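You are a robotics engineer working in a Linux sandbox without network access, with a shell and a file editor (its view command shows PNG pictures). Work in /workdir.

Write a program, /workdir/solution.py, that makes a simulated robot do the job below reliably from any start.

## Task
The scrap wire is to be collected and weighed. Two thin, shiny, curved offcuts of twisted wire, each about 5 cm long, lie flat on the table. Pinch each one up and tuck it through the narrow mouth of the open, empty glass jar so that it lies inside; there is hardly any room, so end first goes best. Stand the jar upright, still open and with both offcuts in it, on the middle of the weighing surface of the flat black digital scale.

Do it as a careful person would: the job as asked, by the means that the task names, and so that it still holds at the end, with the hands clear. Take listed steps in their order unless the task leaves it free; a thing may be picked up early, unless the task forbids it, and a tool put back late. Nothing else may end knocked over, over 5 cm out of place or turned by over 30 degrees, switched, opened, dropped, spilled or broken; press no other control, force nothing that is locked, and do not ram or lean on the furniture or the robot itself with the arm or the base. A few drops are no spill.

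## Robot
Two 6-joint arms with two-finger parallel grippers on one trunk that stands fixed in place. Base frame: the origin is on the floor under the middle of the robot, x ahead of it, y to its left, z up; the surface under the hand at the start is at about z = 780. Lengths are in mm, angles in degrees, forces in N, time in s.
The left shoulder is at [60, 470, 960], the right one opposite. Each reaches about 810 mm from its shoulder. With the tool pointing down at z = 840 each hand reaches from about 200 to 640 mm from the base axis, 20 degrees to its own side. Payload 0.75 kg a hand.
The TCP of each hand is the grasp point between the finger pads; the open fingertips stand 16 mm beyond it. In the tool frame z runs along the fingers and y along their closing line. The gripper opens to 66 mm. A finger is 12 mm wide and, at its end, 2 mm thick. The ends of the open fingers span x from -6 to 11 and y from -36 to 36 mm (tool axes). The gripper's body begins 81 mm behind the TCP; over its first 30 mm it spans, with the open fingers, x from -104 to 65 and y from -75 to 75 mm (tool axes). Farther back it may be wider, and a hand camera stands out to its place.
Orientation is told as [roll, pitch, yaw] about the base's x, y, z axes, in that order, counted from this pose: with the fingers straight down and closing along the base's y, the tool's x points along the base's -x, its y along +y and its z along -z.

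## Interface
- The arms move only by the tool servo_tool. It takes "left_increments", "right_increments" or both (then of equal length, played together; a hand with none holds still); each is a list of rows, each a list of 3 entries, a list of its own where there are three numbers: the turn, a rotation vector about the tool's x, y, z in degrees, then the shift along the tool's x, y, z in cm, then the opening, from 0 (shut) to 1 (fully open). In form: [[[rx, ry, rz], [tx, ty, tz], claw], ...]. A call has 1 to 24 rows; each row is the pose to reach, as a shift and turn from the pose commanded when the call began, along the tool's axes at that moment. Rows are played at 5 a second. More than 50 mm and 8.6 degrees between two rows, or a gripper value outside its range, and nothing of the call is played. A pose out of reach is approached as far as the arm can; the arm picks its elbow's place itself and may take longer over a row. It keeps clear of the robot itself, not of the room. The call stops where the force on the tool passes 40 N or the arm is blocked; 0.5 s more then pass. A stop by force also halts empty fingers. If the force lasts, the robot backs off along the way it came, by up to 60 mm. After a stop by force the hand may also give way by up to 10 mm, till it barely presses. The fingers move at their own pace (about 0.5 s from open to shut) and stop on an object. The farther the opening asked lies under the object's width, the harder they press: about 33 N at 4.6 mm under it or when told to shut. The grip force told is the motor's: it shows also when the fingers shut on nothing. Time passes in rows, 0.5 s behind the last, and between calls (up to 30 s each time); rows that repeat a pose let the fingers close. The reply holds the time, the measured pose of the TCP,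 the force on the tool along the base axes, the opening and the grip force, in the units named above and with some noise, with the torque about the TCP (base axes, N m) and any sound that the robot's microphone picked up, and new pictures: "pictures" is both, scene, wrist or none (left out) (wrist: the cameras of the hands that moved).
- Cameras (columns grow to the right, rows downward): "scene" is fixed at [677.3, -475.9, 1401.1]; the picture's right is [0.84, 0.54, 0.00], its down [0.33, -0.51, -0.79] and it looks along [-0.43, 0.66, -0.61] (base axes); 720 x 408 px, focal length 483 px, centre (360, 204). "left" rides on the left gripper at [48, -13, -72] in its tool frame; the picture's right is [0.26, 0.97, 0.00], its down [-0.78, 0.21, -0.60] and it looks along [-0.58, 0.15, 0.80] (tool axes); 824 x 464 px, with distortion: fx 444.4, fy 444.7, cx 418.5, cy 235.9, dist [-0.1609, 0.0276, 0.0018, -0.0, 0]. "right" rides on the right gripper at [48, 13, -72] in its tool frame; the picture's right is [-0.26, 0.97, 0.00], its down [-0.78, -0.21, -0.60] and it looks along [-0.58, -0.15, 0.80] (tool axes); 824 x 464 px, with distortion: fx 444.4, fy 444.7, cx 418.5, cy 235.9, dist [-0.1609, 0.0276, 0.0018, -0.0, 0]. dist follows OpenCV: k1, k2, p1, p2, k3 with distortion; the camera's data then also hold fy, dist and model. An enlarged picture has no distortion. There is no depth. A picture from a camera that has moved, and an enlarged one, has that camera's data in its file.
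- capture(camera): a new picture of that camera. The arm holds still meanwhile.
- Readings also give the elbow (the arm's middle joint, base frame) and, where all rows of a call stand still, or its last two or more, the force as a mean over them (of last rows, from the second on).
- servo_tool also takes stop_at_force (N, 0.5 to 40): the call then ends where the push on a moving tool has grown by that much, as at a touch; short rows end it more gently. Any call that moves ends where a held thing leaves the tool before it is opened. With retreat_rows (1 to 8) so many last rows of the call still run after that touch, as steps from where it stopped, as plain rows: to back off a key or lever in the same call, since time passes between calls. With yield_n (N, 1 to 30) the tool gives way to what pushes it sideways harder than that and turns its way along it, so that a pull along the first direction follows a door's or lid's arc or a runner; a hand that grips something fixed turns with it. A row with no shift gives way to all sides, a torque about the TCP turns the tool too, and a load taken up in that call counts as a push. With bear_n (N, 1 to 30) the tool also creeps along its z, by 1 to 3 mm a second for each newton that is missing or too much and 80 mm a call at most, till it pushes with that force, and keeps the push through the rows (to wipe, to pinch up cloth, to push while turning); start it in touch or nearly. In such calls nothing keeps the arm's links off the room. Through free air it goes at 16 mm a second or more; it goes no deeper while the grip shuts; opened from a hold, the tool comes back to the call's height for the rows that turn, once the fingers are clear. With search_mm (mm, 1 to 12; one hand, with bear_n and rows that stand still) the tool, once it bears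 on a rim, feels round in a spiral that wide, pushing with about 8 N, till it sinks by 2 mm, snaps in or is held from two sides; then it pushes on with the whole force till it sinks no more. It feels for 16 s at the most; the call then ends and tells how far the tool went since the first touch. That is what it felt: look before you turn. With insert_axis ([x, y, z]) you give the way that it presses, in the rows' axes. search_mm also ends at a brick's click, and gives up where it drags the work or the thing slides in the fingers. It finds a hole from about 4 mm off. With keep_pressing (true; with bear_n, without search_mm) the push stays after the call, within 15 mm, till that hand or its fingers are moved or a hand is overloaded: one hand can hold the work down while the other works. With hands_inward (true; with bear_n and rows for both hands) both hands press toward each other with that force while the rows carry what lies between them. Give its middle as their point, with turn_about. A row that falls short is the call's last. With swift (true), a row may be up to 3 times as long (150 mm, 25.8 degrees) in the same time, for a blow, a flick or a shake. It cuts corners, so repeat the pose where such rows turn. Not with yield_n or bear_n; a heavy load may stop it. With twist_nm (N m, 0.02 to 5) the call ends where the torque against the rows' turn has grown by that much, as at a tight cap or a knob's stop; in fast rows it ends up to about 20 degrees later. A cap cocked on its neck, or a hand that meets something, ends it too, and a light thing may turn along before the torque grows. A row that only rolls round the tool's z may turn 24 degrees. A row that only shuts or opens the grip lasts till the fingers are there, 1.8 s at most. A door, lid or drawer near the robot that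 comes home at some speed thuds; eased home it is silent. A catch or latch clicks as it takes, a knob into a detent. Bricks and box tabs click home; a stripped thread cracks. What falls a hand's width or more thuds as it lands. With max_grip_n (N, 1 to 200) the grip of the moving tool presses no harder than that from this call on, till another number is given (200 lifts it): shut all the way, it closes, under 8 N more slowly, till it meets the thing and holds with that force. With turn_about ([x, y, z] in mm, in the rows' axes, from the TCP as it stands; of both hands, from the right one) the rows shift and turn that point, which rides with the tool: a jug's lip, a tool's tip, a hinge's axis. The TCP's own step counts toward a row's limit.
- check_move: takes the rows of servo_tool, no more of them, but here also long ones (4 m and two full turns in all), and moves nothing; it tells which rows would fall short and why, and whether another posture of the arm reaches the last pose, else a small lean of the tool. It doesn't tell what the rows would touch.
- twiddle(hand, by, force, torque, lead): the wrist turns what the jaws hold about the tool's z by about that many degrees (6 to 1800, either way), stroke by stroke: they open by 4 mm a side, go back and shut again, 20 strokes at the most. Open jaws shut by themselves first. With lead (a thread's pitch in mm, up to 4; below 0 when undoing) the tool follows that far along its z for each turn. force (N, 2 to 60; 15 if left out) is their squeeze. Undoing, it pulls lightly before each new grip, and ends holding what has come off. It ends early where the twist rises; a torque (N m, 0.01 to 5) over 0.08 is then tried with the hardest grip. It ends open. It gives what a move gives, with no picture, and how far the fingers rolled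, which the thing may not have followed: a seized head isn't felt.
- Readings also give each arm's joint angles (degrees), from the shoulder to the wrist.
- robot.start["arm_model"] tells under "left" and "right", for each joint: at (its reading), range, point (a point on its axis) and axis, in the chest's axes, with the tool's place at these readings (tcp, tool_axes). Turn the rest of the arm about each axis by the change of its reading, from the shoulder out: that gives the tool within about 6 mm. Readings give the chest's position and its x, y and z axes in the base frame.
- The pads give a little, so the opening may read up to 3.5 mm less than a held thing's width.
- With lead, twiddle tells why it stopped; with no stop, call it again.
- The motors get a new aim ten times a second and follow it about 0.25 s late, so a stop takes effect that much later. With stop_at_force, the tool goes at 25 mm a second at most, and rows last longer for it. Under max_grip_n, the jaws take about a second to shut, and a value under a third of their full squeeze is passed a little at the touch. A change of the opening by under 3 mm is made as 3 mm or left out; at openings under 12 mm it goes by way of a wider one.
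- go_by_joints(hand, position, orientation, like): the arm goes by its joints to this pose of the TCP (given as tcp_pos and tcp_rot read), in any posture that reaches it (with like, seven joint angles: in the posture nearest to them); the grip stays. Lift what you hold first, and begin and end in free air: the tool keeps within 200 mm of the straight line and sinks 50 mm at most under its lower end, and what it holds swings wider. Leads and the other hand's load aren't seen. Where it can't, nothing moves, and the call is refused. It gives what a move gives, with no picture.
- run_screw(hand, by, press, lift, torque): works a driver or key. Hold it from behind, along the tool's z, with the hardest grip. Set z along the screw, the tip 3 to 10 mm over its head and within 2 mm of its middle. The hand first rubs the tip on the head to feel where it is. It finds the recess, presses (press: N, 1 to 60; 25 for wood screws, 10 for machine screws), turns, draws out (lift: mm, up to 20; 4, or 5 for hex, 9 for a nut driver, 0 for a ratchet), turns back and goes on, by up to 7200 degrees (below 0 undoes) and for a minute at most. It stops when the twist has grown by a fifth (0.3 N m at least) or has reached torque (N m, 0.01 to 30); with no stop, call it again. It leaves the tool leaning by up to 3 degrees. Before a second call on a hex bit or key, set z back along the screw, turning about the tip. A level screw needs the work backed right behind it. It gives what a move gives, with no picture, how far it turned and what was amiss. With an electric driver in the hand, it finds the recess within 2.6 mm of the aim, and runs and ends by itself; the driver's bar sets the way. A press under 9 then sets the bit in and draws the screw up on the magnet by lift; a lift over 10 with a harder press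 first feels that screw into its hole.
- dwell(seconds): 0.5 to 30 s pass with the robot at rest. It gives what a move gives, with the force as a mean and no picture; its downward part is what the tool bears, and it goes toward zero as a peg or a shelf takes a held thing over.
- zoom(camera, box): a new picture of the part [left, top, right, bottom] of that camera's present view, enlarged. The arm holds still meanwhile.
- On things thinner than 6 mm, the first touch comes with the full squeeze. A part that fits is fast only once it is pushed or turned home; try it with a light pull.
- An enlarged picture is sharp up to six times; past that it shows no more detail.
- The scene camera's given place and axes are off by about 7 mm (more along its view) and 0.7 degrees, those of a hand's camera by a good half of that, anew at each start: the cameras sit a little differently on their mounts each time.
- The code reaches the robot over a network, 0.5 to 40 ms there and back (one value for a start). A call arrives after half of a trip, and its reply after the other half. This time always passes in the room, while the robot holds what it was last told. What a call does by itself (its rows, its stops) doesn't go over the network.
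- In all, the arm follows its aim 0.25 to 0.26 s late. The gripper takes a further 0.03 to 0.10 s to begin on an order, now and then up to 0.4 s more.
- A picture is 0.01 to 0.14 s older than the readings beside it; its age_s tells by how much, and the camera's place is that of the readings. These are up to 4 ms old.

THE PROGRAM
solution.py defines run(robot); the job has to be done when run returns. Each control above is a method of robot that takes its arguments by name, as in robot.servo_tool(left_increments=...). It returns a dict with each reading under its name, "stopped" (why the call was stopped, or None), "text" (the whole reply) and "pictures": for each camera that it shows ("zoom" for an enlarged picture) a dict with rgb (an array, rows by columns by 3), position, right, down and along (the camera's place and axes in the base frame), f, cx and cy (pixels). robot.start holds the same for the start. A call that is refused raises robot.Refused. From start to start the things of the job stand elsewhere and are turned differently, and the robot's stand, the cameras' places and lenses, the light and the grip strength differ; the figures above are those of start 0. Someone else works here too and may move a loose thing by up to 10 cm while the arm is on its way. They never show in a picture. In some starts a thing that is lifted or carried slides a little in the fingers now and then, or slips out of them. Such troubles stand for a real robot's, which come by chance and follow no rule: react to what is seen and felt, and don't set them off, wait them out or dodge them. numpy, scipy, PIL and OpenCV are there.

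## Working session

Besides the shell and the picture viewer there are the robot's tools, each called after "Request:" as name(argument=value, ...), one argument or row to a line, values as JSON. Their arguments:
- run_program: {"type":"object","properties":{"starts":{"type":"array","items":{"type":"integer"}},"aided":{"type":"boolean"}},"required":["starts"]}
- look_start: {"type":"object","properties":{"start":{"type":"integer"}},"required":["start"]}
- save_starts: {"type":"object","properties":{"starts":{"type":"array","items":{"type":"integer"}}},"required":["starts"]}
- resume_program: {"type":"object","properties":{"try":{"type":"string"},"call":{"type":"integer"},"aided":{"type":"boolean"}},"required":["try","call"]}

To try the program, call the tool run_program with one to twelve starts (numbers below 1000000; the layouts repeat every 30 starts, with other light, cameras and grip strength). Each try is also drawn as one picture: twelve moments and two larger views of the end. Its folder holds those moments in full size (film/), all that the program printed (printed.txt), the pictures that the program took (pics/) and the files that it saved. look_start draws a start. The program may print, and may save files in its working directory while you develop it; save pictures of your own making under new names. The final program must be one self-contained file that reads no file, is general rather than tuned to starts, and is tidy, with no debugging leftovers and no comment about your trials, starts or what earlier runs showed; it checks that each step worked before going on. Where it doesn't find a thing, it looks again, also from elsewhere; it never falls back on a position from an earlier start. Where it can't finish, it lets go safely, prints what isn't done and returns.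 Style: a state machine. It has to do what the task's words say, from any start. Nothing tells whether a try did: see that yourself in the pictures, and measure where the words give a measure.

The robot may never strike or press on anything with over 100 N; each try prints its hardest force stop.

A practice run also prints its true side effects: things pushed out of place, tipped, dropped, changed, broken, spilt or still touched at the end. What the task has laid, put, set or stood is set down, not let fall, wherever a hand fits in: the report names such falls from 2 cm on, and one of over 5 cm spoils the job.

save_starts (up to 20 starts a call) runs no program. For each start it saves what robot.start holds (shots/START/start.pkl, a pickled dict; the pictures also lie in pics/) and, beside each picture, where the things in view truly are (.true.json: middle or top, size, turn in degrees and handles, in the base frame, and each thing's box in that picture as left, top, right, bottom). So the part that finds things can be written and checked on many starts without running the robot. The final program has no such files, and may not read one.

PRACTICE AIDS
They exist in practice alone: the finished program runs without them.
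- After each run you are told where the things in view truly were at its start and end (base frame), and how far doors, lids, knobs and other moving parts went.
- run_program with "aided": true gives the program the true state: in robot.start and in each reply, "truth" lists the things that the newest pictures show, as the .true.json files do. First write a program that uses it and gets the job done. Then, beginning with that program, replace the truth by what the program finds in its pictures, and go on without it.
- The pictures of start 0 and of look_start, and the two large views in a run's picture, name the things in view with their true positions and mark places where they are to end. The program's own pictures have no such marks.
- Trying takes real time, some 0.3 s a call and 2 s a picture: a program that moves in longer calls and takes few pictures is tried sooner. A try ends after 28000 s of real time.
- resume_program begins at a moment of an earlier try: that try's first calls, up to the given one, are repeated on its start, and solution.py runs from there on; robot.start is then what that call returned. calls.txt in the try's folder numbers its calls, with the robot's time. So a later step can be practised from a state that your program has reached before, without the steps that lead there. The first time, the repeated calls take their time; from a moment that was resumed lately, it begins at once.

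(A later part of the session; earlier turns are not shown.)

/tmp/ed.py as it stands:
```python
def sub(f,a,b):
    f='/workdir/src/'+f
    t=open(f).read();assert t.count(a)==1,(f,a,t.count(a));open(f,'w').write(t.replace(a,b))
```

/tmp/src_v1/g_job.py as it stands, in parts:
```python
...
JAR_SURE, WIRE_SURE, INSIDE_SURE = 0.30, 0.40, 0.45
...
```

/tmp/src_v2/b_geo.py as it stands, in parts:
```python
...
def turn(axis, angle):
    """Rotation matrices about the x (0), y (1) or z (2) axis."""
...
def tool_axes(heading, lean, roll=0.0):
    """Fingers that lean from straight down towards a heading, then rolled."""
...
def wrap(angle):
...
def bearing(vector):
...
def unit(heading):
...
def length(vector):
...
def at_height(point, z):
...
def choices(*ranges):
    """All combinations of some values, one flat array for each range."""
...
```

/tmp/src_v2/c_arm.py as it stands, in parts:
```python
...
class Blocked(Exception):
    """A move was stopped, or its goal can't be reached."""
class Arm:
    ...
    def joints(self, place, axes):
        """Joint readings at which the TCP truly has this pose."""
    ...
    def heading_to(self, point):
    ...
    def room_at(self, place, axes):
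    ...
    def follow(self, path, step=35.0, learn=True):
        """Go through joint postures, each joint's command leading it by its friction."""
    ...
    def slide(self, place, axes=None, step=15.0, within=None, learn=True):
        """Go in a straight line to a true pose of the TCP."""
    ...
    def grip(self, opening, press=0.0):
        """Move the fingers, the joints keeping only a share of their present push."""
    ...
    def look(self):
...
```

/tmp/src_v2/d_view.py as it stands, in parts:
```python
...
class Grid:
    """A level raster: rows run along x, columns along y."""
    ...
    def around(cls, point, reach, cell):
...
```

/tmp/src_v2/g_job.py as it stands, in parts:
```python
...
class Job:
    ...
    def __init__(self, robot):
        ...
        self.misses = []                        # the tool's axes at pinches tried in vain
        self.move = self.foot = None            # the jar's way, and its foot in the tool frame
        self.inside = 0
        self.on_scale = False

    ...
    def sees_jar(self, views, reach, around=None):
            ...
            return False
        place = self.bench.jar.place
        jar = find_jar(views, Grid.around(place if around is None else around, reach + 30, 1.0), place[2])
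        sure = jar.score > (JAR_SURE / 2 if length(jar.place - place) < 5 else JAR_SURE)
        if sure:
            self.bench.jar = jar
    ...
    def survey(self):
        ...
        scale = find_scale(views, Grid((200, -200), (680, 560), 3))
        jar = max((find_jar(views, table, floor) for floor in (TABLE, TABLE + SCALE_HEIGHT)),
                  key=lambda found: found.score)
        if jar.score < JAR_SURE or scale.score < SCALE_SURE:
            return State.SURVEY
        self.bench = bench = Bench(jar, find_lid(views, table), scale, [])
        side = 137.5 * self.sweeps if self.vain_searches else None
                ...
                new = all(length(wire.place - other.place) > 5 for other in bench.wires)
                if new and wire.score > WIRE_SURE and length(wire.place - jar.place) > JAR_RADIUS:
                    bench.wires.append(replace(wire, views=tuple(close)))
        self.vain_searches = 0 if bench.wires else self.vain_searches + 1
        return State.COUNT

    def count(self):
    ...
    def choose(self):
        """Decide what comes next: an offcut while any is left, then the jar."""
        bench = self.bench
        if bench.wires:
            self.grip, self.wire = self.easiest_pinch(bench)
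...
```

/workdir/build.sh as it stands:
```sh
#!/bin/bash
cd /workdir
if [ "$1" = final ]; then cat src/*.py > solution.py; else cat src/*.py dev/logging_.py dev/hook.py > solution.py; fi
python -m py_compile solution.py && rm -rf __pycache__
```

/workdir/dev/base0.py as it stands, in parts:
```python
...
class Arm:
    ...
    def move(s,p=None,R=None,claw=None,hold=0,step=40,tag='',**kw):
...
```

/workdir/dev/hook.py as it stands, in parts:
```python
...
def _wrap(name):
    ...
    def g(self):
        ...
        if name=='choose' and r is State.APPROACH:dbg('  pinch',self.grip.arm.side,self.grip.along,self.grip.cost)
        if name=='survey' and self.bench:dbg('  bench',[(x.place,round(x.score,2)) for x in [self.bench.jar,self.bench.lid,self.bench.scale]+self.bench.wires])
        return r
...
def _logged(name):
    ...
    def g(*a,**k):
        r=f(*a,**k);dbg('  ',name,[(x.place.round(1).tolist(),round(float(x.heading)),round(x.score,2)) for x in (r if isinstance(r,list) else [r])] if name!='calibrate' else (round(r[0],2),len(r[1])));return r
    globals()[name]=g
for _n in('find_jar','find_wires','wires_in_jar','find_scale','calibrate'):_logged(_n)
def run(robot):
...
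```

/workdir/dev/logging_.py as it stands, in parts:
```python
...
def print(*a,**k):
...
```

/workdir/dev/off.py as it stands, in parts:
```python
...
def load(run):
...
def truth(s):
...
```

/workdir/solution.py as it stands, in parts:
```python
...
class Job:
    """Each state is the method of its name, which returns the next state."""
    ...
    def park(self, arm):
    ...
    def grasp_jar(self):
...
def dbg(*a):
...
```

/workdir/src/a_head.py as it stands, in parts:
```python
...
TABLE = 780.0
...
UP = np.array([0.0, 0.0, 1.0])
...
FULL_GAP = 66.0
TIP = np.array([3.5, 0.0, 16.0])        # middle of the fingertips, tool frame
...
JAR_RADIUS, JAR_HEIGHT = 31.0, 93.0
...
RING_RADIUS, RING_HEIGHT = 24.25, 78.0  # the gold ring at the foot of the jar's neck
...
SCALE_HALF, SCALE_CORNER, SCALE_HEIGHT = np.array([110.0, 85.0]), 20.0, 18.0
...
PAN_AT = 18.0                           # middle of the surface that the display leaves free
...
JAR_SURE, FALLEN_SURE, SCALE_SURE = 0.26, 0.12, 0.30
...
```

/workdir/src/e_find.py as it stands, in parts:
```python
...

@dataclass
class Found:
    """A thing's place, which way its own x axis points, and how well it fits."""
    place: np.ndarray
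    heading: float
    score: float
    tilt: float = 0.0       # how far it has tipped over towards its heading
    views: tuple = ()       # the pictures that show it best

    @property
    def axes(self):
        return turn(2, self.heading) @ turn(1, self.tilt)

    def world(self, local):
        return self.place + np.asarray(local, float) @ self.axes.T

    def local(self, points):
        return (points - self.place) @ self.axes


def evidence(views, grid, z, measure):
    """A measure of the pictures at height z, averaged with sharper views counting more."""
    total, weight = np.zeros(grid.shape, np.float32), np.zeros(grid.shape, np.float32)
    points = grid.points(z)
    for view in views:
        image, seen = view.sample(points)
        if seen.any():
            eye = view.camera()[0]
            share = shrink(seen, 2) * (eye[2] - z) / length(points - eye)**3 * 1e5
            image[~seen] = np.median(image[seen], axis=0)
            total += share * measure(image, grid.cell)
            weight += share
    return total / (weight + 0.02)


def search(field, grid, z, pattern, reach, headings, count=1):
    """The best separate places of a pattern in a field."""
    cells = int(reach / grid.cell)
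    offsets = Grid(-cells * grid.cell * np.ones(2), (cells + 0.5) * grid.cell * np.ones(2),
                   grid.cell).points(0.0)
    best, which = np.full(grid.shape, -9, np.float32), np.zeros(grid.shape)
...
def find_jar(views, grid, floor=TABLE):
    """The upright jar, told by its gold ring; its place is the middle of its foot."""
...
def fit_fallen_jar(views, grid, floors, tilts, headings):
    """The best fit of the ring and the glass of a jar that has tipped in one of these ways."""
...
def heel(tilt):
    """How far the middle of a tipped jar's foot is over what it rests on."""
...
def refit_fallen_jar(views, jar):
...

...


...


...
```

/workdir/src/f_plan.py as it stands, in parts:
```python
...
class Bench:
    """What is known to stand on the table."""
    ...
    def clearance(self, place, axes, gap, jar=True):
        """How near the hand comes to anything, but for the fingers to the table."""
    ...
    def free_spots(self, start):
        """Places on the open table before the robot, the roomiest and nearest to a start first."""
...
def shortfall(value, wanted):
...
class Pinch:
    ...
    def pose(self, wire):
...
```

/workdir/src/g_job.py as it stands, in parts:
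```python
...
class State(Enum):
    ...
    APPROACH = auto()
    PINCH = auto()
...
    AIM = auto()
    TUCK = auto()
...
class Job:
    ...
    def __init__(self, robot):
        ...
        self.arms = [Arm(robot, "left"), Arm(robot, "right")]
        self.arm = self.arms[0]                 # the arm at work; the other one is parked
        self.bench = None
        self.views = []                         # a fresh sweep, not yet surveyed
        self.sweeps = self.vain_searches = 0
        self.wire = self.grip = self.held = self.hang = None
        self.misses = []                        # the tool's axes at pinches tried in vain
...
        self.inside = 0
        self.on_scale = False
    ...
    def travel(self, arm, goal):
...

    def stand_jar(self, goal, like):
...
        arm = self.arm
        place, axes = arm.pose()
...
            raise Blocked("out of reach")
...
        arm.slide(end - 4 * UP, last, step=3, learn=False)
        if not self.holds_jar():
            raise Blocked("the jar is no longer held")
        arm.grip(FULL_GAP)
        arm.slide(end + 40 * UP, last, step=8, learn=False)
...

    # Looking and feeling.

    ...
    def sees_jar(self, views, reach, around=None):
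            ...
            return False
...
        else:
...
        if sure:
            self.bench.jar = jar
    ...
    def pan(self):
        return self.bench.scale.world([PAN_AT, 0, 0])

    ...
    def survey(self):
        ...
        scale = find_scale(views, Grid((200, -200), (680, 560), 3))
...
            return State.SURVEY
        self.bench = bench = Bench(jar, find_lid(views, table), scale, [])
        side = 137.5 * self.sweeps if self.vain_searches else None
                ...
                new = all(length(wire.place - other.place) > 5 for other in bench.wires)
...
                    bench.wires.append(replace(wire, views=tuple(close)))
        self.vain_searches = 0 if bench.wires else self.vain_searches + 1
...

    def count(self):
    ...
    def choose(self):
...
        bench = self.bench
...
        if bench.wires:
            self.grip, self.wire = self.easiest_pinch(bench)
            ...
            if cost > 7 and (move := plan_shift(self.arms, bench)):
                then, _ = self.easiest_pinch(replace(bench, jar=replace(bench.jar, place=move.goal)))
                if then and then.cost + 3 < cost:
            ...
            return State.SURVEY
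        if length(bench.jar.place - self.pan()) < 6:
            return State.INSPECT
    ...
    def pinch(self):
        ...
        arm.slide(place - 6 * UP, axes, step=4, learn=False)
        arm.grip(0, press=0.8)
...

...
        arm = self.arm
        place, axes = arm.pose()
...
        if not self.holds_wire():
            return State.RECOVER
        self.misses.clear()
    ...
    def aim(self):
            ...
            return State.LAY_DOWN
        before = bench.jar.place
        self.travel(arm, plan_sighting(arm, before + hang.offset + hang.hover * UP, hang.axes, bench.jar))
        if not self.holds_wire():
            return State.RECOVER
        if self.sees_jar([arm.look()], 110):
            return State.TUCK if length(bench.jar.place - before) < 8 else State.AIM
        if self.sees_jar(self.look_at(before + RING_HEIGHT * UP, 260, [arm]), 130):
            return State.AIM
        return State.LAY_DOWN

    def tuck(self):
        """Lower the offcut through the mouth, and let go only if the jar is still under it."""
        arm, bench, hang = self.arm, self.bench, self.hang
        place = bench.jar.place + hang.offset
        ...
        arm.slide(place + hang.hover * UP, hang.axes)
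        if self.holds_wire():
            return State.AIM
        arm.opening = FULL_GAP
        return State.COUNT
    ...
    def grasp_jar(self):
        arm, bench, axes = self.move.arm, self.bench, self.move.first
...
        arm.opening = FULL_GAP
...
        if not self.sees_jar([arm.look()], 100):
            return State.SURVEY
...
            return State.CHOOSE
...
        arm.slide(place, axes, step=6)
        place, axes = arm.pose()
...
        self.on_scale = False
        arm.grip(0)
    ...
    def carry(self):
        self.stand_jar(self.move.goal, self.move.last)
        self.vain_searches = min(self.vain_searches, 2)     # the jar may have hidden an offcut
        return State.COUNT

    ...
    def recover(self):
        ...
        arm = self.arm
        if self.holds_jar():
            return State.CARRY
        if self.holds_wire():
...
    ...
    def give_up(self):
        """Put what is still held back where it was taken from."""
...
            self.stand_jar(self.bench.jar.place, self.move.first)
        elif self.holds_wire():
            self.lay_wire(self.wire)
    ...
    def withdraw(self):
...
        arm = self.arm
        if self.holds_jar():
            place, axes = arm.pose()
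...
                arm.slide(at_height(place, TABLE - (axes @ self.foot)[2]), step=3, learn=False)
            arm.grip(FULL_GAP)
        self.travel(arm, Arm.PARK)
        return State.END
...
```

```bash
cd /workdir && python - <<'EOF'
exec(open('/tmp/ed.py').read())
t=open('/workdir/src/f_plan.py').read()
a=t.index('@dataclass\nclass Carry')
new='''@dataclass
class Carry:
    """How to take the jar by its neck and where to stand it: the tool's axes at both ends."""
    arm: Arm
    goal: np.ndarray
    first: np.ndarray
    last: np.ndarray
    cost: float = 0.0


def neck_grip(jar, axes):
    """The TCP's place with the fingertips across the jar's neck, just over its ring."""
    axes = jar.axes.T @ axes
    dip = 5.5 * np.abs(axes[..., 2:, 0])
    return jar.world((RING_HEIGHT + dip) * UP - axes @ (TIP - [0, 0, 5]) * [1, 1, 0] - (axes @ TIP) * UP)


def jar_way(foot, up, axes, goal, like):
    """The held jar's foot and the tool's axes on the way to over a goal.

    The jar is just high enough to clear the scale.  It comes upright as it goes, and
    turns till the fingers close along the same line as those of the given axes.
    """
    share = np.linspace(0, 1, 17)
    heading, tilt = bearing(up), np.degrees(np.arccos(min(up[2], 1)))
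    righted = turn(2, heading) @ turn(1, -tilt * share) @ turn(2, -heading) @ axes
    spin = wrap(bearing(like[:, 1]) - bearing(righted[-1, :, 1]))
    feet = foot + share[:, None] * (goal - foot)
    feet[:, 2] = TABLE + SCALE_HEIGHT + 12 + heel(tilt * (1 - share))
    return feet, turn(2, spin * share) @ righted


def plan_carry(arms, goal, bench):
    """The best way to take the jar to a goal and stand it there, or None."""
    jar = bench.jar
    swing, lean, roll = choices(range(-75, 76, 15), range(10, 71, 5), (0, 180))
    options = []
    for arm in arms:
        first = jar.axes @ tool_axes(0 if jar.tilt else arm.heading_to(jar.place) + swing - jar.heading, lean, roll)
        last = tool_axes(arm.heading_to(goal) + swing, lean, roll)
        start, end = neck_grip(jar, first), neck_grip(Found(goal, 0.0, 1.0), last)
        at_ends = np.min([arm.room_at(place + rise * UP, axes)
                          for place, axes in ((start, first), (end, last)) for rise in (0, 45)], 0)
        for i in np.flatnonzero(at_ends > 0):
            feet, axes = jar_way(jar.place, jar.axes[:, 2], first[i], goal, last[i])
            places = feet + axes @ first[i].T @ (start[i] - jar.place)
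            room = min(at_ends[i], arm.room_at(places, axes).min())
            clear = bench.clearance(np.vstack([start[i], places[::2], end[i]]),
                                    np.vstack([first[i:i + 1], axes[::2], last[i:i + 1]]), FULL_GAP, False).min()
            if room > 0 and clear > 4:
                cost = (abs(lean[i] - 20 - jar.tilt / 3) / 20 + abs(swing[i]) / 60 + 0.7 * (roll[i] == 0)
                        + 4 * shortfall(room, 15)**2 + 8 * shortfall(clear, 25)**2)
                options.append(Carry(arm, goal, first[i], last[i], cost))
    return min(options, key=lambda carry: carry.cost, default=None)


def plan_shift(arms, bench):
    """A way to stand the jar elsewhere on the table, out of the offcuts' way, or None."""
    for spot in bench.free_spots(bench.jar):
        if length(spot - bench.jar.place) > 40 and (move := plan_carry(arms, spot, bench)):
            return move
    return None
'''
open('/workdir/src/f_plan.py','w').write(t[:a]+new)

sub('g_job.py','''    PINCH = auto()
''','''    PINCH = auto()
    LIFT = auto()
''')
sub('g_job.py','''        self.move = self.foot = None            # the jar's way, and its foot in the tool frame
''','''        self.move = None                        # where the jar is to go
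        self.foot = self.up = None              # the held jar's foot and axis, tool frame
''')
t=open('/workdir/src/g_job.py').read()
a=t.index('    def stand_jar');b=t.index('    # Looking and feeling.')
t=t[:a]+'''    def stand_jar(self, goal, like):
        """Carry the held jar to a goal, making up for the arm's droop, and stand it there."""
        arm = self.arm
        place, axes = arm.pose()
        feet, way = jar_way(place + axes @ self.foot, axes @ self.up, axes, goal, like)
        places, last = feet - way @ self.foot, way[-1]
        path, end = arm.joints(places, way), goal - last @ self.foot
        if arm.room(path).min() < -6:
            raise Blocked("out of reach")
        arm.slide(places[0], axes, step=8, learn=False)
        arm.follow(path + (path[0] - arm.q) * [0, 1, 1, 0, 0, 0], learn=False)
        arm.slide(places[-1], last, within=2)
        arm.slide(end - 4 * UP, last, step=3, learn=False)
        if not self.holds_jar():
            raise Blocked("the jar is no longer held")
        arm.grip(FULL_GAP)
        arm.slide(end + 40 * UP, last, step=8, learn=False)
        self.bench.jar = Found(goal, 0.0, self.bench.jar.score)

'''+t[b:]
open('/workdir/src/g_job.py','w').write(t)
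sub('g_job.py','''        place = self.bench.jar.place
        jar = find_jar(views, Grid.around(place if around is None else around, reach + 30, 1.0), place[2])
        sure = jar.score > (JAR_SURE / 2 if length(jar.place - place) < 5 else JAR_SURE)
        if sure:''','''        last = self.bench.jar
        if last.tilt:
            jar, needed = refit_fallen_jar(views, last), FALLEN_SURE
        else:
            grid = Grid.around(last.place if around is None else around, reach + 30, 1.0)
            jar, needed = find_jar(views, grid, last.place[2]), JAR_SURE
        sure = jar.score > (needed / 2 if length(jar.place - last.place) < 5 else needed)
        if sure:''')
sub('g_job.py','''        jar = max((find_jar(views, table, floor) for floor in (TABLE, TABLE + SCALE_HEIGHT)),
                  key=lambda found: found.score)
        if jar.score < JAR_SURE or scale.score < SCALE_SURE:
            return State.SURVEY
''','''        jar = find_jar_anyhow(views, table)
        if jar is None or scale.score < SCALE_SURE:
            return State.SURVEY
''')
sub('g_job.py','''                if new and wire.score > WIRE_SURE and length(wire.place - jar.place) > JAR_RADIUS:
                    bench.wires.append(replace(wire, views=tuple(close)))
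        self.vain_searches = 0 if bench.wires else self.vain_searches + 1
        return State.COUNT
''','''                if new and wire.score > WIRE_SURE and not within_jar(wire.place, jar):
                    bench.wires.append(replace(wire, views=tuple(close)))
        self.vain_searches = 0 if bench.wires else self.vain_searches + 1
        return State.CHOOSE if jar.tilt else State.COUNT
''')
sub('g_job.py','''        """Decide what comes next: an offcut while any is left, then the jar."""
        bench = self.bench
''','''        """Decide what comes next: a fallen jar first, an offcut while any is left, then the scale."""
        bench = self.bench
        if bench.jar.tilt:
            self.move = plan_shift(self.arms, bench)
            return State.GRASP_JAR if self.move else State.GIVE_UP
''')
sub('g_job.py','''        arm.grip(0, press=0.8)
        arm.slide(place + 22 * UP, axes, step=8, learn=False)
        if not self.holds_wire():
''','''        arm.grip(0, press=0.8)
        return State.LIFT

    def lift(self):
        """Raise the offcut off the table, and see how it sits in the fingers."""
        arm = self.arm
        place, axes = arm.pose()
        arm.slide(at_height(place, max(place[2], TABLE + 38)), axes, step=8, learn=False)
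        if not self.holds_wire():
''')
sub('g_job.py','''        if self.holds_wire():
            return State.AIM
        arm.grip(FULL_GAP if''','''        if self.holds_wire():
            return State.LIFT
        arm.grip(FULL_GAP if''')
sub('g_job.py','''        before = bench.jar.place
        arm.opening = FULL_GAP
        self.travel(arm, arm.joints(neck_grip(before, axes) + 40 * UP, axes))
        if not self.sees_jar([arm.look()], 100):
            return State.SURVEY
        if length(bench.jar.place - before) > 8:
            return State.CHOOSE
        place = neck_grip(bench.jar.place, axes)
        arm.slide(place + 24 * UP, axes, within=1.5)
        arm.slide(place, axes, step=6)
        place, axes = arm.pose()
        self.foot = axes.T @ (bench.jar.place - place)
''','''        planned = neck_grip(bench.jar, axes)
        arm.opening = FULL_GAP
        self.travel(arm, arm.joints(planned + 45 * UP, axes))
        if not self.sees_jar([arm.look()], 100):
            return State.SURVEY
        place = neck_grip(bench.jar, axes)
        if length(place - planned) > 8:
            return State.CHOOSE
        arm.slide(place + (24 + heel(bench.jar.tilt) / 2) * UP, axes, within=1.5)
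        arm.slide(place, axes, step=6)
        place, axes = arm.pose()
        self.foot, self.up = axes.T @ (bench.jar.place - place), axes.T @ bench.jar.axes[:, 2]
''')
sub('g_job.py','''        if self.holds_jar():
            self.stand_jar(self.bench.jar.place, self.move.first)
        elif''','''        if self.holds_jar() and not self.bench.jar.tilt:
            self.stand_jar(self.bench.jar.place, self.move.first)
        elif''')
sub('g_job.py','''        arm = self.arm
        if self.holds_jar():
            place, axes = arm.pose()
            arm.slide(at_height(place, TABLE - (axes @ self.foot)[2]), step=3, learn=False)
            arm.grip(FULL_GAP)
''','''        """Take the hand clear; a jar that is still held is first lowered on to what is under it."""
        arm = self.arm
        if self.holds_jar():
            place, axes = arm.pose()
            with suppress(Blocked):
                arm.slide(at_height(place, TABLE - (axes @ self.foot)[2]), step=3, learn=False)
            arm.grip(FULL_GAP)
''')
sub('e_find.py','''def find_fallen_jar(views, grid):
    """The jar lying on the table or the scale, or leaning on the scale's edge."""
    rough = fit_fallen_jar(views, grid, (TABLE, TABLE + SCALE_HEIGHT), (18, 30, 42, 90), range(0, 360, 15))
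    return refit_fallen_jar(views, rough)
''','''def find_jar_anyhow(views, grid):
    """The jar standing, leaning or lying on the table or the scale, or None."""
    floors = (TABLE, TABLE + SCALE_HEIGHT)
    standing = max((find_jar(views, grid, floor) for floor in floors), key=lambda jar: jar.score)
    if standing.score < 1.7 * JAR_SURE:
        fallen = refit_fallen_jar(views, fit_fallen_jar(views, grid, floors, (0, 18, 30, 42, 90), range(0, 360, 15)))
        if fallen.tilt > 10 and fallen.score > FALLEN_SURE:
            return fallen
    return standing if standing.score > JAR_SURE else None


def within_jar(point, jar):
    local = jar.local(point)
    return length(local[:2]) < JAR_RADIUS + 3 and -3 < local[2] < RING_HEIGHT
''')
EOF
cat > dev/t18.py <<'EOF'
# plans for a fallen jar in many poses; for the upright carry in all layouts
exec(open('/workdir/dev/off.py').read())
import time
from multiprocessing import Pool
cv2.setNumThreads(1)
A,V,D=load('/tmp/sw_94.pkl');arms=list(A.values())
def one(a):
    x,y,h,tilt,fl=a;t=time.time()
    jar=Found(np.zeros(3),h,1,tilt);mid=jar.world(46*UP);jar.place=np.array([x-mid[0],y-mid[1],fl+heel(tilt)])
    b=Bench(jar,Found(np.array([320,-100,780.]),0,1),Found(np.array([420,250,798.]),0,1),[])
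    m=plan_shift(arms,b)
    return ('-' if m is None else f'{m.arm.side[0]}{m.cost:.1f}'),time.time()-t
if __name__=='__main__':
  with Pool(4) as p:
    for x,y,tilt,fl in[(300,50,90,780),(400,50,90,780),(500,50,90,780),(450,-100,90,780),(420,110,90,780),(430,250,90,798),(420,130,25,780)]:
        R=p.map(one,[(x,y,h,tilt,fl) for h in range(0,360,30)]);print(x,y,tilt,' '.join(r[0] for r in R),round(max(r[1] for r in R),1))
  out=[]
  for s in range(30):
    T=truth(s);sc=Found(at_height(T['bead scale']['centre'],798),0,1)
    b=Bench(Found(at_height(T['empty bead jar']['centre'],780),0,1),Found(at_height(T['lid of the empty bead jar']['centre'],780),0,1),sc,[])
    m=plan_carry(arms,sc.world([PAN_AT,0,0]),b);out.append('-' if m is None else f'{m.arm.side[0]}{m.cost:.1f}/{np.degrees(np.arccos(-m.last[2,2])):.0f}')
  print(' '.join(out))
EOF
timeout 550 python dev/t18.py
```

```text
300 50 90 l2.4 l1.8 l1.0 l1.4 - - l6.0 - - l4.1 r4.3 l4.0 43.5
400 50 90 - l9.9 l1.5 l0.8 l2.9 l2.0 l0.5 l0.7 l6.8 r5.2 r10.2 - 7.0
500 50 90 - - - l8.0 l3.4 l4.1 l7.1 l4.9 r3.9 r10.1 - - 17.1
450 -100 90 - - - l6.5 r2.3 r0.5 r0.5 r2.2 r1.8 r0.5 r3.8 - 10.6
420 110 90 l6.9 l5.8 l5.0 l2.3 l6.4 l6.3 l0.9 l1.5 l3.1 r6.0 - - 10.6
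430 250 90 l3.8 l3.6 l1.2 l0.8 l0.8 l4.3 l1.4 l1.3 l1.3 l1.2 l2.6 - 2.7
420 130 25 l0.3 l0.4 l0.3 l0.3 l0.3 l0.3 l0.4 l0.3 l0.3 l0.3 l0.8 l0.9 0.6
l0.4/20 l0.4/20 l0.6/25 l0.3/20 l0.4/20 l0.3/20 l0.2/20 l0.3/20 l0.2/20 l0.3/20 l0.3/20 l0.3/20 l0.3/20 l0.4/20 l0.3/20 l0.3/20 l1.0/30 l0.3/20 l0.4/20 l0.4/20 l0.3/20 l0.3/20 l0.3/20 l0.6/25 l0.4/20 l0.4/20 l1.0/30 l0.3/20 l0.3/20 l2.0/45
```

```bash
cd /workdir && python - <<'EOF'
exec(open('/tmp/ed.py').read())
t=open('/workdir/src/f_plan.py').read()
a=t.index('def jar_way')
new='''def jar_way(foot, up, axes, goal, like):
    """The held jar's foot and the tool's axes on the way to over a goal.

    The jar is just high enough to clear the scale.  It takes on the goal's tilt as it
    goes, and turns till the fingers close along the same line as those of the given axes.
    """
    share = np.linspace(0, 1, 17)
    heading, tilt = bearing(up), np.degrees(np.arccos(min(up[2], 1)))
    tipping = (goal.tilt - tilt) * share
    tipped = turn(2, heading) @ turn(1, tipping) @ turn(2, -heading) @ axes
    spin = wrap(bearing(like[:, 1]) - bearing(tipped[-1, :, 1]))
    way = turn(2, spin * share) @ tipped
    ups = way @ axes.T @ up
    first, last = foot + RING_HEIGHT * up, goal.world(RING_HEIGHT * UP)
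    feet = first + share[:, None] * (last - first) - RING_HEIGHT * ups
    feet[:, 2] = TABLE + SCALE_HEIGHT + 12 + heel(tilt + tipping)
    return feet, way


def plan_carry(arms, goal, bench):
    """The best way to take the jar to a goal, or None."""
    jar = bench.jar
    swing, lean, roll = choices([0] if goal.tilt else range(-75, 76, 15), range(10, 96, 5), (0, 180))
    options = []
    for arm in arms:
        first, last = (pose.axes @ tool_axes(0 if pose.tilt else arm.heading_to(pose.place) + swing, lean, roll)
                       for pose in (jar, goal))
        start, end = neck_grip(jar, first), neck_grip(goal, last)
        at_ends = np.min([arm.room_at(place + rise * UP, axes)
                          for place, axes in ((start, first), (end, last)) for rise in (0, 45)], 0)
        for i in np.flatnonzero(at_ends > 0):
            feet, way = jar_way(jar.place, jar.axes[:, 2], first[i], goal, last[i])
            places = np.vstack([start[i], feet + way @ first[i].T @ (start[i] - jar.place), end[i]])
            axes = np.vstack([way[:1], way, way[-1:]])
            room = min(at_ends[i], arm.room_at(places, axes).min())
            clear = bench.clearance(places[::2], axes[::2], FULL_GAP, False).min() if room > 0 else 0
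            if clear > 4:
                cost = (abs(lean[i] - 20 - (jar.tilt + goal.tilt) / 3) / 20 + abs(swing[i]) / 60
                        + 0.7 * (roll[i] == 0) + 4 * shortfall(room, 15)**2 + 8 * shortfall(clear, 25)**2)
                options.append(Carry(arm, goal, first[i], last[i], cost))
    return min(options, key=lambda carry: carry.cost, default=None)


def plan_shift(arms, bench, tries=60):
    """A way to stand the jar elsewhere on the table, out of the offcuts' way, or None."""
    moves = []
    for spot in bench.free_spots(bench.jar)[:tries]:
        if length(spot - bench.jar.place) > 40 and (move := plan_carry(arms, Found(spot, 0.0, 1.0), bench)):
            moves.append(move)
            if move.cost < 2.5:
                break
    return min(moves, key=lambda move: move.cost, default=None)


def plan_righting(arms, bench):
    """A way to stand a fallen jar up, or to lay it so that this gets easier; or None."""
    best = plan_shift(arms, bench)
    if bench.jar.tilt < 90 or (best and best.cost < 4):
        return best
    for spot, heading in itertools.product(bench.free_spots(bench.jar)[:40:4], (180, 120, 240)):
        laid = Found(spot + heel(90) * UP - JAR_HEIGHT / 2 * unit(heading), heading, 1.0, 90)
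        if move := plan_carry(arms, laid, bench):
            then = plan_shift(arms, replace(bench, jar=laid), 6)
            if then and then.cost < 2.5 and not (best and best.cost < move.cost + 1):
                return move
    return best
'''
open('/workdir/src/f_plan.py','w').write(t[:a]+new)
sub('f_plan.py','''    """How to take the jar by its neck and where to stand it: the tool's axes at both ends."""
    arm: Arm
    goal: np.ndarray''','''    """How to take the jar by its neck and where to put it: the tool's axes at both ends."""
    arm: Arm
    goal: Found''')
sub('g_job.py','''    def stand_jar(self, goal, like):
        """Carry the held jar to a goal, making up for the arm's droop, and stand it there."""''','''    def put_jar(self, goal, like):
        """Carry the held jar to a goal, making up for the arm's droop, and set it down there."""''')
sub('g_job.py','arm.joints(places, way), goal - last @ self.foot','arm.joints(places, way), goal.place - last @ self.foot')
sub('g_job.py','self.bench.jar = Found(goal, 0.0, self.bench.jar.score)','self.bench.jar = goal')
sub('g_job.py','''        return self.bench.scale.world([PAN_AT, 0, 0])''','''        return Found(self.bench.scale.world([PAN_AT, 0, 0]), 0.0, 1.0)''')
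sub('g_job.py','length(bench.jar.place - self.pan()) < 6','length(bench.jar.place - self.pan().place) < 6')
sub('g_job.py','replace(bench, jar=replace(bench.jar, place=move.goal))','replace(bench, jar=move.goal)')
sub('g_job.py','''            self.move = plan_shift(self.arms, bench)
            return State.GRASP_JAR if''','''            self.move = plan_righting(self.arms, bench)
            return State.GRASP_JAR if''')
sub('g_job.py','''        self.stand_jar(self.move.goal, self.move.last)
        self.vain_searches = min(self.vain_searches, 2)     # the jar may have hidden an offcut
        return State.COUNT''','''        self.put_jar(self.move.goal, self.move.last)
        self.vain_searches = min(self.vain_searches, 2)     # the jar may have hidden an offcut
        return State.SURVEY if self.move.goal.tilt else State.COUNT''')
sub('g_job.py','''        if self.holds_jar() and not self.bench.jar.tilt:
            self.stand_jar(self.bench.jar.place, self.move.first)''','''        if self.holds_jar():
            self.put_jar(self.bench.jar, self.move.first)''')
t=open('/workdir/dev/t18.py').read()
t=t.replace("m=plan_shift(arms,b)","m=plan_righting(arms,b)").replace("f'{m.arm.side[0]}{m.cost:.1f}'),","f'{m.arm.side[0].upper() if m.goal.tilt else m.arm.side[0]}{m.cost:.1f}'),").replace("sc.world([PAN_AT,0,0]),b","Found(sc.world([PAN_AT,0,0]),0,1),b")
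open('/workdir/dev/t18.py','w').write(t)
EOF
OMP_NUM_THREADS=1 timeout 560 python dev/t18.py
```

```text
300 50 90 l2.4 l1.8 l1.0 l1.2 - - r4.1 - - r2.3 r1.6 r2.3 33.4
400 50 90 - l3.9 l1.3 l0.8 l1.8 l2.4 l0.5 l0.5 r3.1 r2.5 r2.3 - 7.9
500 50 90 - - - l5.6 l1.5 l2.0 l1.3 l2.4 R5.7 R8.6 - - 10.5
450 -100 90 R4.0 R6.4 R6.9 L1.6 r2.3 r0.5 r0.5 r2.2 r1.7 r0.5 r2.5 R3.8 9.7
420 110 90 l6.9 l5.4 l5.0 l2.3 L4.9 L4.5 l0.9 l1.7 l2.1 L0.1 L1.8 - 20.9
430 250 90 l3.3 l3.1 l1.2 l0.8 l0.8 L1.7 l1.4 l1.3 l1.3 l1.2 l2.2 - 13.5
420 130 25 l0.3 l0.4 l0.3 l0.3 l0.3 l0.3 l0.4 l0.3 l0.3 l0.3 l0.8 l0.9 0.4
l0.4/20 l0.4/20 l0.6/25 l0.3/20 l0.4/20 l0.3/20 l0.2/20 l0.3/20 l0.2/20 l0.3/20 l0.3/20 l0.3/20 l0.3/20 l0.4/20 l0.3/20 l0.3/20 l1.0/30 l0.3/20 l0.4/20 l0.4/20 l0.3/20 l0.3/20 l0.3/20 l0.6/25 l0.4/20 l0.4/20 l1.0/30 l0.3/20 l0.3/20 l2.0/45
```

```bash
cd /workdir && python - <<'EOF'
t=open('/workdir/src/f_plan.py').read()
a=t.index('def plan_carry');b=t.index('def plan_shift')
new='''def plan_carry(arms, goal, bench):
    """The best way to take the jar to a goal, or None."""
    jar = bench.jar
    swing, twist, lean, roll = choices([0] if goal.tilt else range(-75, 76, 15),
                                       range(-30, 31, 15) if jar.tilt else [0], range(10, 91, 5), (0, 180))
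    plain = np.abs(lean - 20 - (jar.tilt + goal.tilt) / 3) / 20 + np.abs(swing) / 60 + np.abs(twist) / 30
    options = []
    for arm in arms:
        first, last = (pose.axes @ tool_axes(twist if pose.tilt else arm.heading_to(pose.place) + swing, lean, roll)
                       for pose in (jar, goal))
        start, end = neck_grip(jar, first), neck_grip(goal, last)
        at_ends = np.min([arm.room_at(place + rise * UP, axes)
                          for place, axes in ((start, first), (end, last)) for rise in (0, 45)], 0)
        order = np.argsort(plain + 4 * shortfall(at_ends, 15)**2)
        for i in order[at_ends[order] > 0][:60]:
            feet, way = jar_way(jar.place, jar.axes[:, 2], first[i], goal, last[i])
            places = np.vstack([start[i], feet + way @ first[i].T @ (start[i] - jar.place), end[i]])
            axes = np.vstack([way[:1], way, way[-1:]])
            room = min(at_ends[i], arm.room_at(places, axes).min())
            clear = bench.clearance(places[::2], axes[::2], FULL_GAP, False).min() if room > 0 else 0
            if clear > 4:
                cost = plain[i] + 0.7 * (roll[i] == 0) + 4 * shortfall(room, 15)**2 + 8 * shortfall(clear, 25)**2
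                options.append(Carry(arm, goal, first[i], last[i], cost))
    return min(options, key=lambda carry: carry.cost, default=None)


'''
open('/workdir/src/f_plan.py','w').write(t[:a]+new+t[b:])
EOF
OMP_NUM_THREADS=1 timeout 570 python dev/t18.py
```

```text
300 50 90 l2.2 l1.8 l1.0 l1.1 l3.0 L2.5 L2.4 L6.1 r2.4 r1.0 r1.6 r1.9 10.2
400 50 90 L4.2 l2.4 l1.3 l0.8 l1.7 l1.2 l0.5 l0.5 r1.5 r1.5 r2.0 r2.3 4.6
500 50 90 - - L4.3 l1.2 l1.7 l1.5 l1.0 l1.0 r2.0 r1.8 R2.9 - 6.1
450 -100 90 R7.7 R5.1 l2.4 r3.6 r1.4 r0.5 r0.5 r1.2 r1.0 r0.5 r1.5 R5.3 6.2
420 110 90 l4.6 l5.4 l3.3 l2.3 L2.5 l1.5 l0.9 l1.9 l1.7 r2.1 r2.1 R3.6 8.5
430 250 90 l3.3 L4.5 l1.2 l0.8 l0.8 l3.6 l1.4 l1.3 l1.5 l1.2 l2.2 L4.3 7.0
420 130 25 l0.3 l0.4 l0.3 l0.3 l0.3 l0.3 l0.4 l0.3 l0.3 l0.3 l0.8 l0.9 0.2
l0.4/20 l0.4/20 l0.6/25 l0.3/20 l0.4/20 l0.3/20 l0.2/20 l0.3/20 l0.2/20 l0.3/20 l0.3/20 l0.3/20 l0.3/20 l0.4/20 l0.3/20 l0.3/20 l1.0/30 l0.3/20 l0.4/20 l0.4/20 l0.3/20 l0.3/20 l0.3/20 l0.6/25 l0.4/20 l0.4/20 l1.0/30 l0.3/20 l0.3/20 l2.0/45
```

```bash
cd /workdir && python - <<'EOF'
t=open('dev/hook.py').read()
t=t.replace("[(x.place.round(1).tolist(),round(float(x.heading)),round(x.score,2)) for x in (r if isinstance(r,list) else [r])]","[(x.place.round(1).tolist(),round(float(x.heading)),round(float(x.score),2))+(('tilt',float(x.tilt)) if x.tilt else ()) for x in (r if isinstance(r,list) else [r])]")
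t=t.replace("'find_scale','calibrate')","'find_scale','calibrate','refit_fallen_jar')")
t=t.replace("        if name=='survey' and","        if name=='choose' and self.move and r in(State.GRASP_JAR,State.CHECK_SCALE):dbg('  move',self.move.arm.side,self.move.goal.place,self.move.goal.heading,self.move.goal.tilt,self.move.cost)\n        if name=='survey' and")
open('dev/hook.py','w').write(t)
open('dev/sab.py','w').write('''
_cs=Job.check_scale;_done=[]
def _sab(self):
    if _done:return _cs(self)
    _done.append(1);rng=np.random.default_rng(int(abs(sum(self.robot.start['left_tcp_pos'])*1000+self.arms[0].error[0]*1e6)));b=self.bench
    mode=rng.random()<0.5;move=None
    for k in range(40):
        if mode:
            h=rng.uniform(0,360);spot=b.free_spots(b.jar)[rng.integers(20)];goal=Found(spot+heel(90)*UP-46*unit(h),h,1.0,90)
        else:
            goal=Found(b.scale.world([rng.uniform(-20,80),-85-31+rng.uniform(6,28),6]),0.0,1.0)
        move=plan_carry(self.arms,goal,b)
        if move and move.cost<3:break
    print('SAB',goal.place.round(),round(goal.heading),goal.tilt);self.move=move
    r=self.grasp_jar()
    if r is not State.CARRY:return r
    self.put_jar(move.goal,move.last);self.park(self.arm)
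    return State.SURVEY
Job.check_scale=_sab
''')
EOF
./build.sh && cat dev/sab.py >> solution.py && python -m py_compile solution.py
```

```text
(no output)
```

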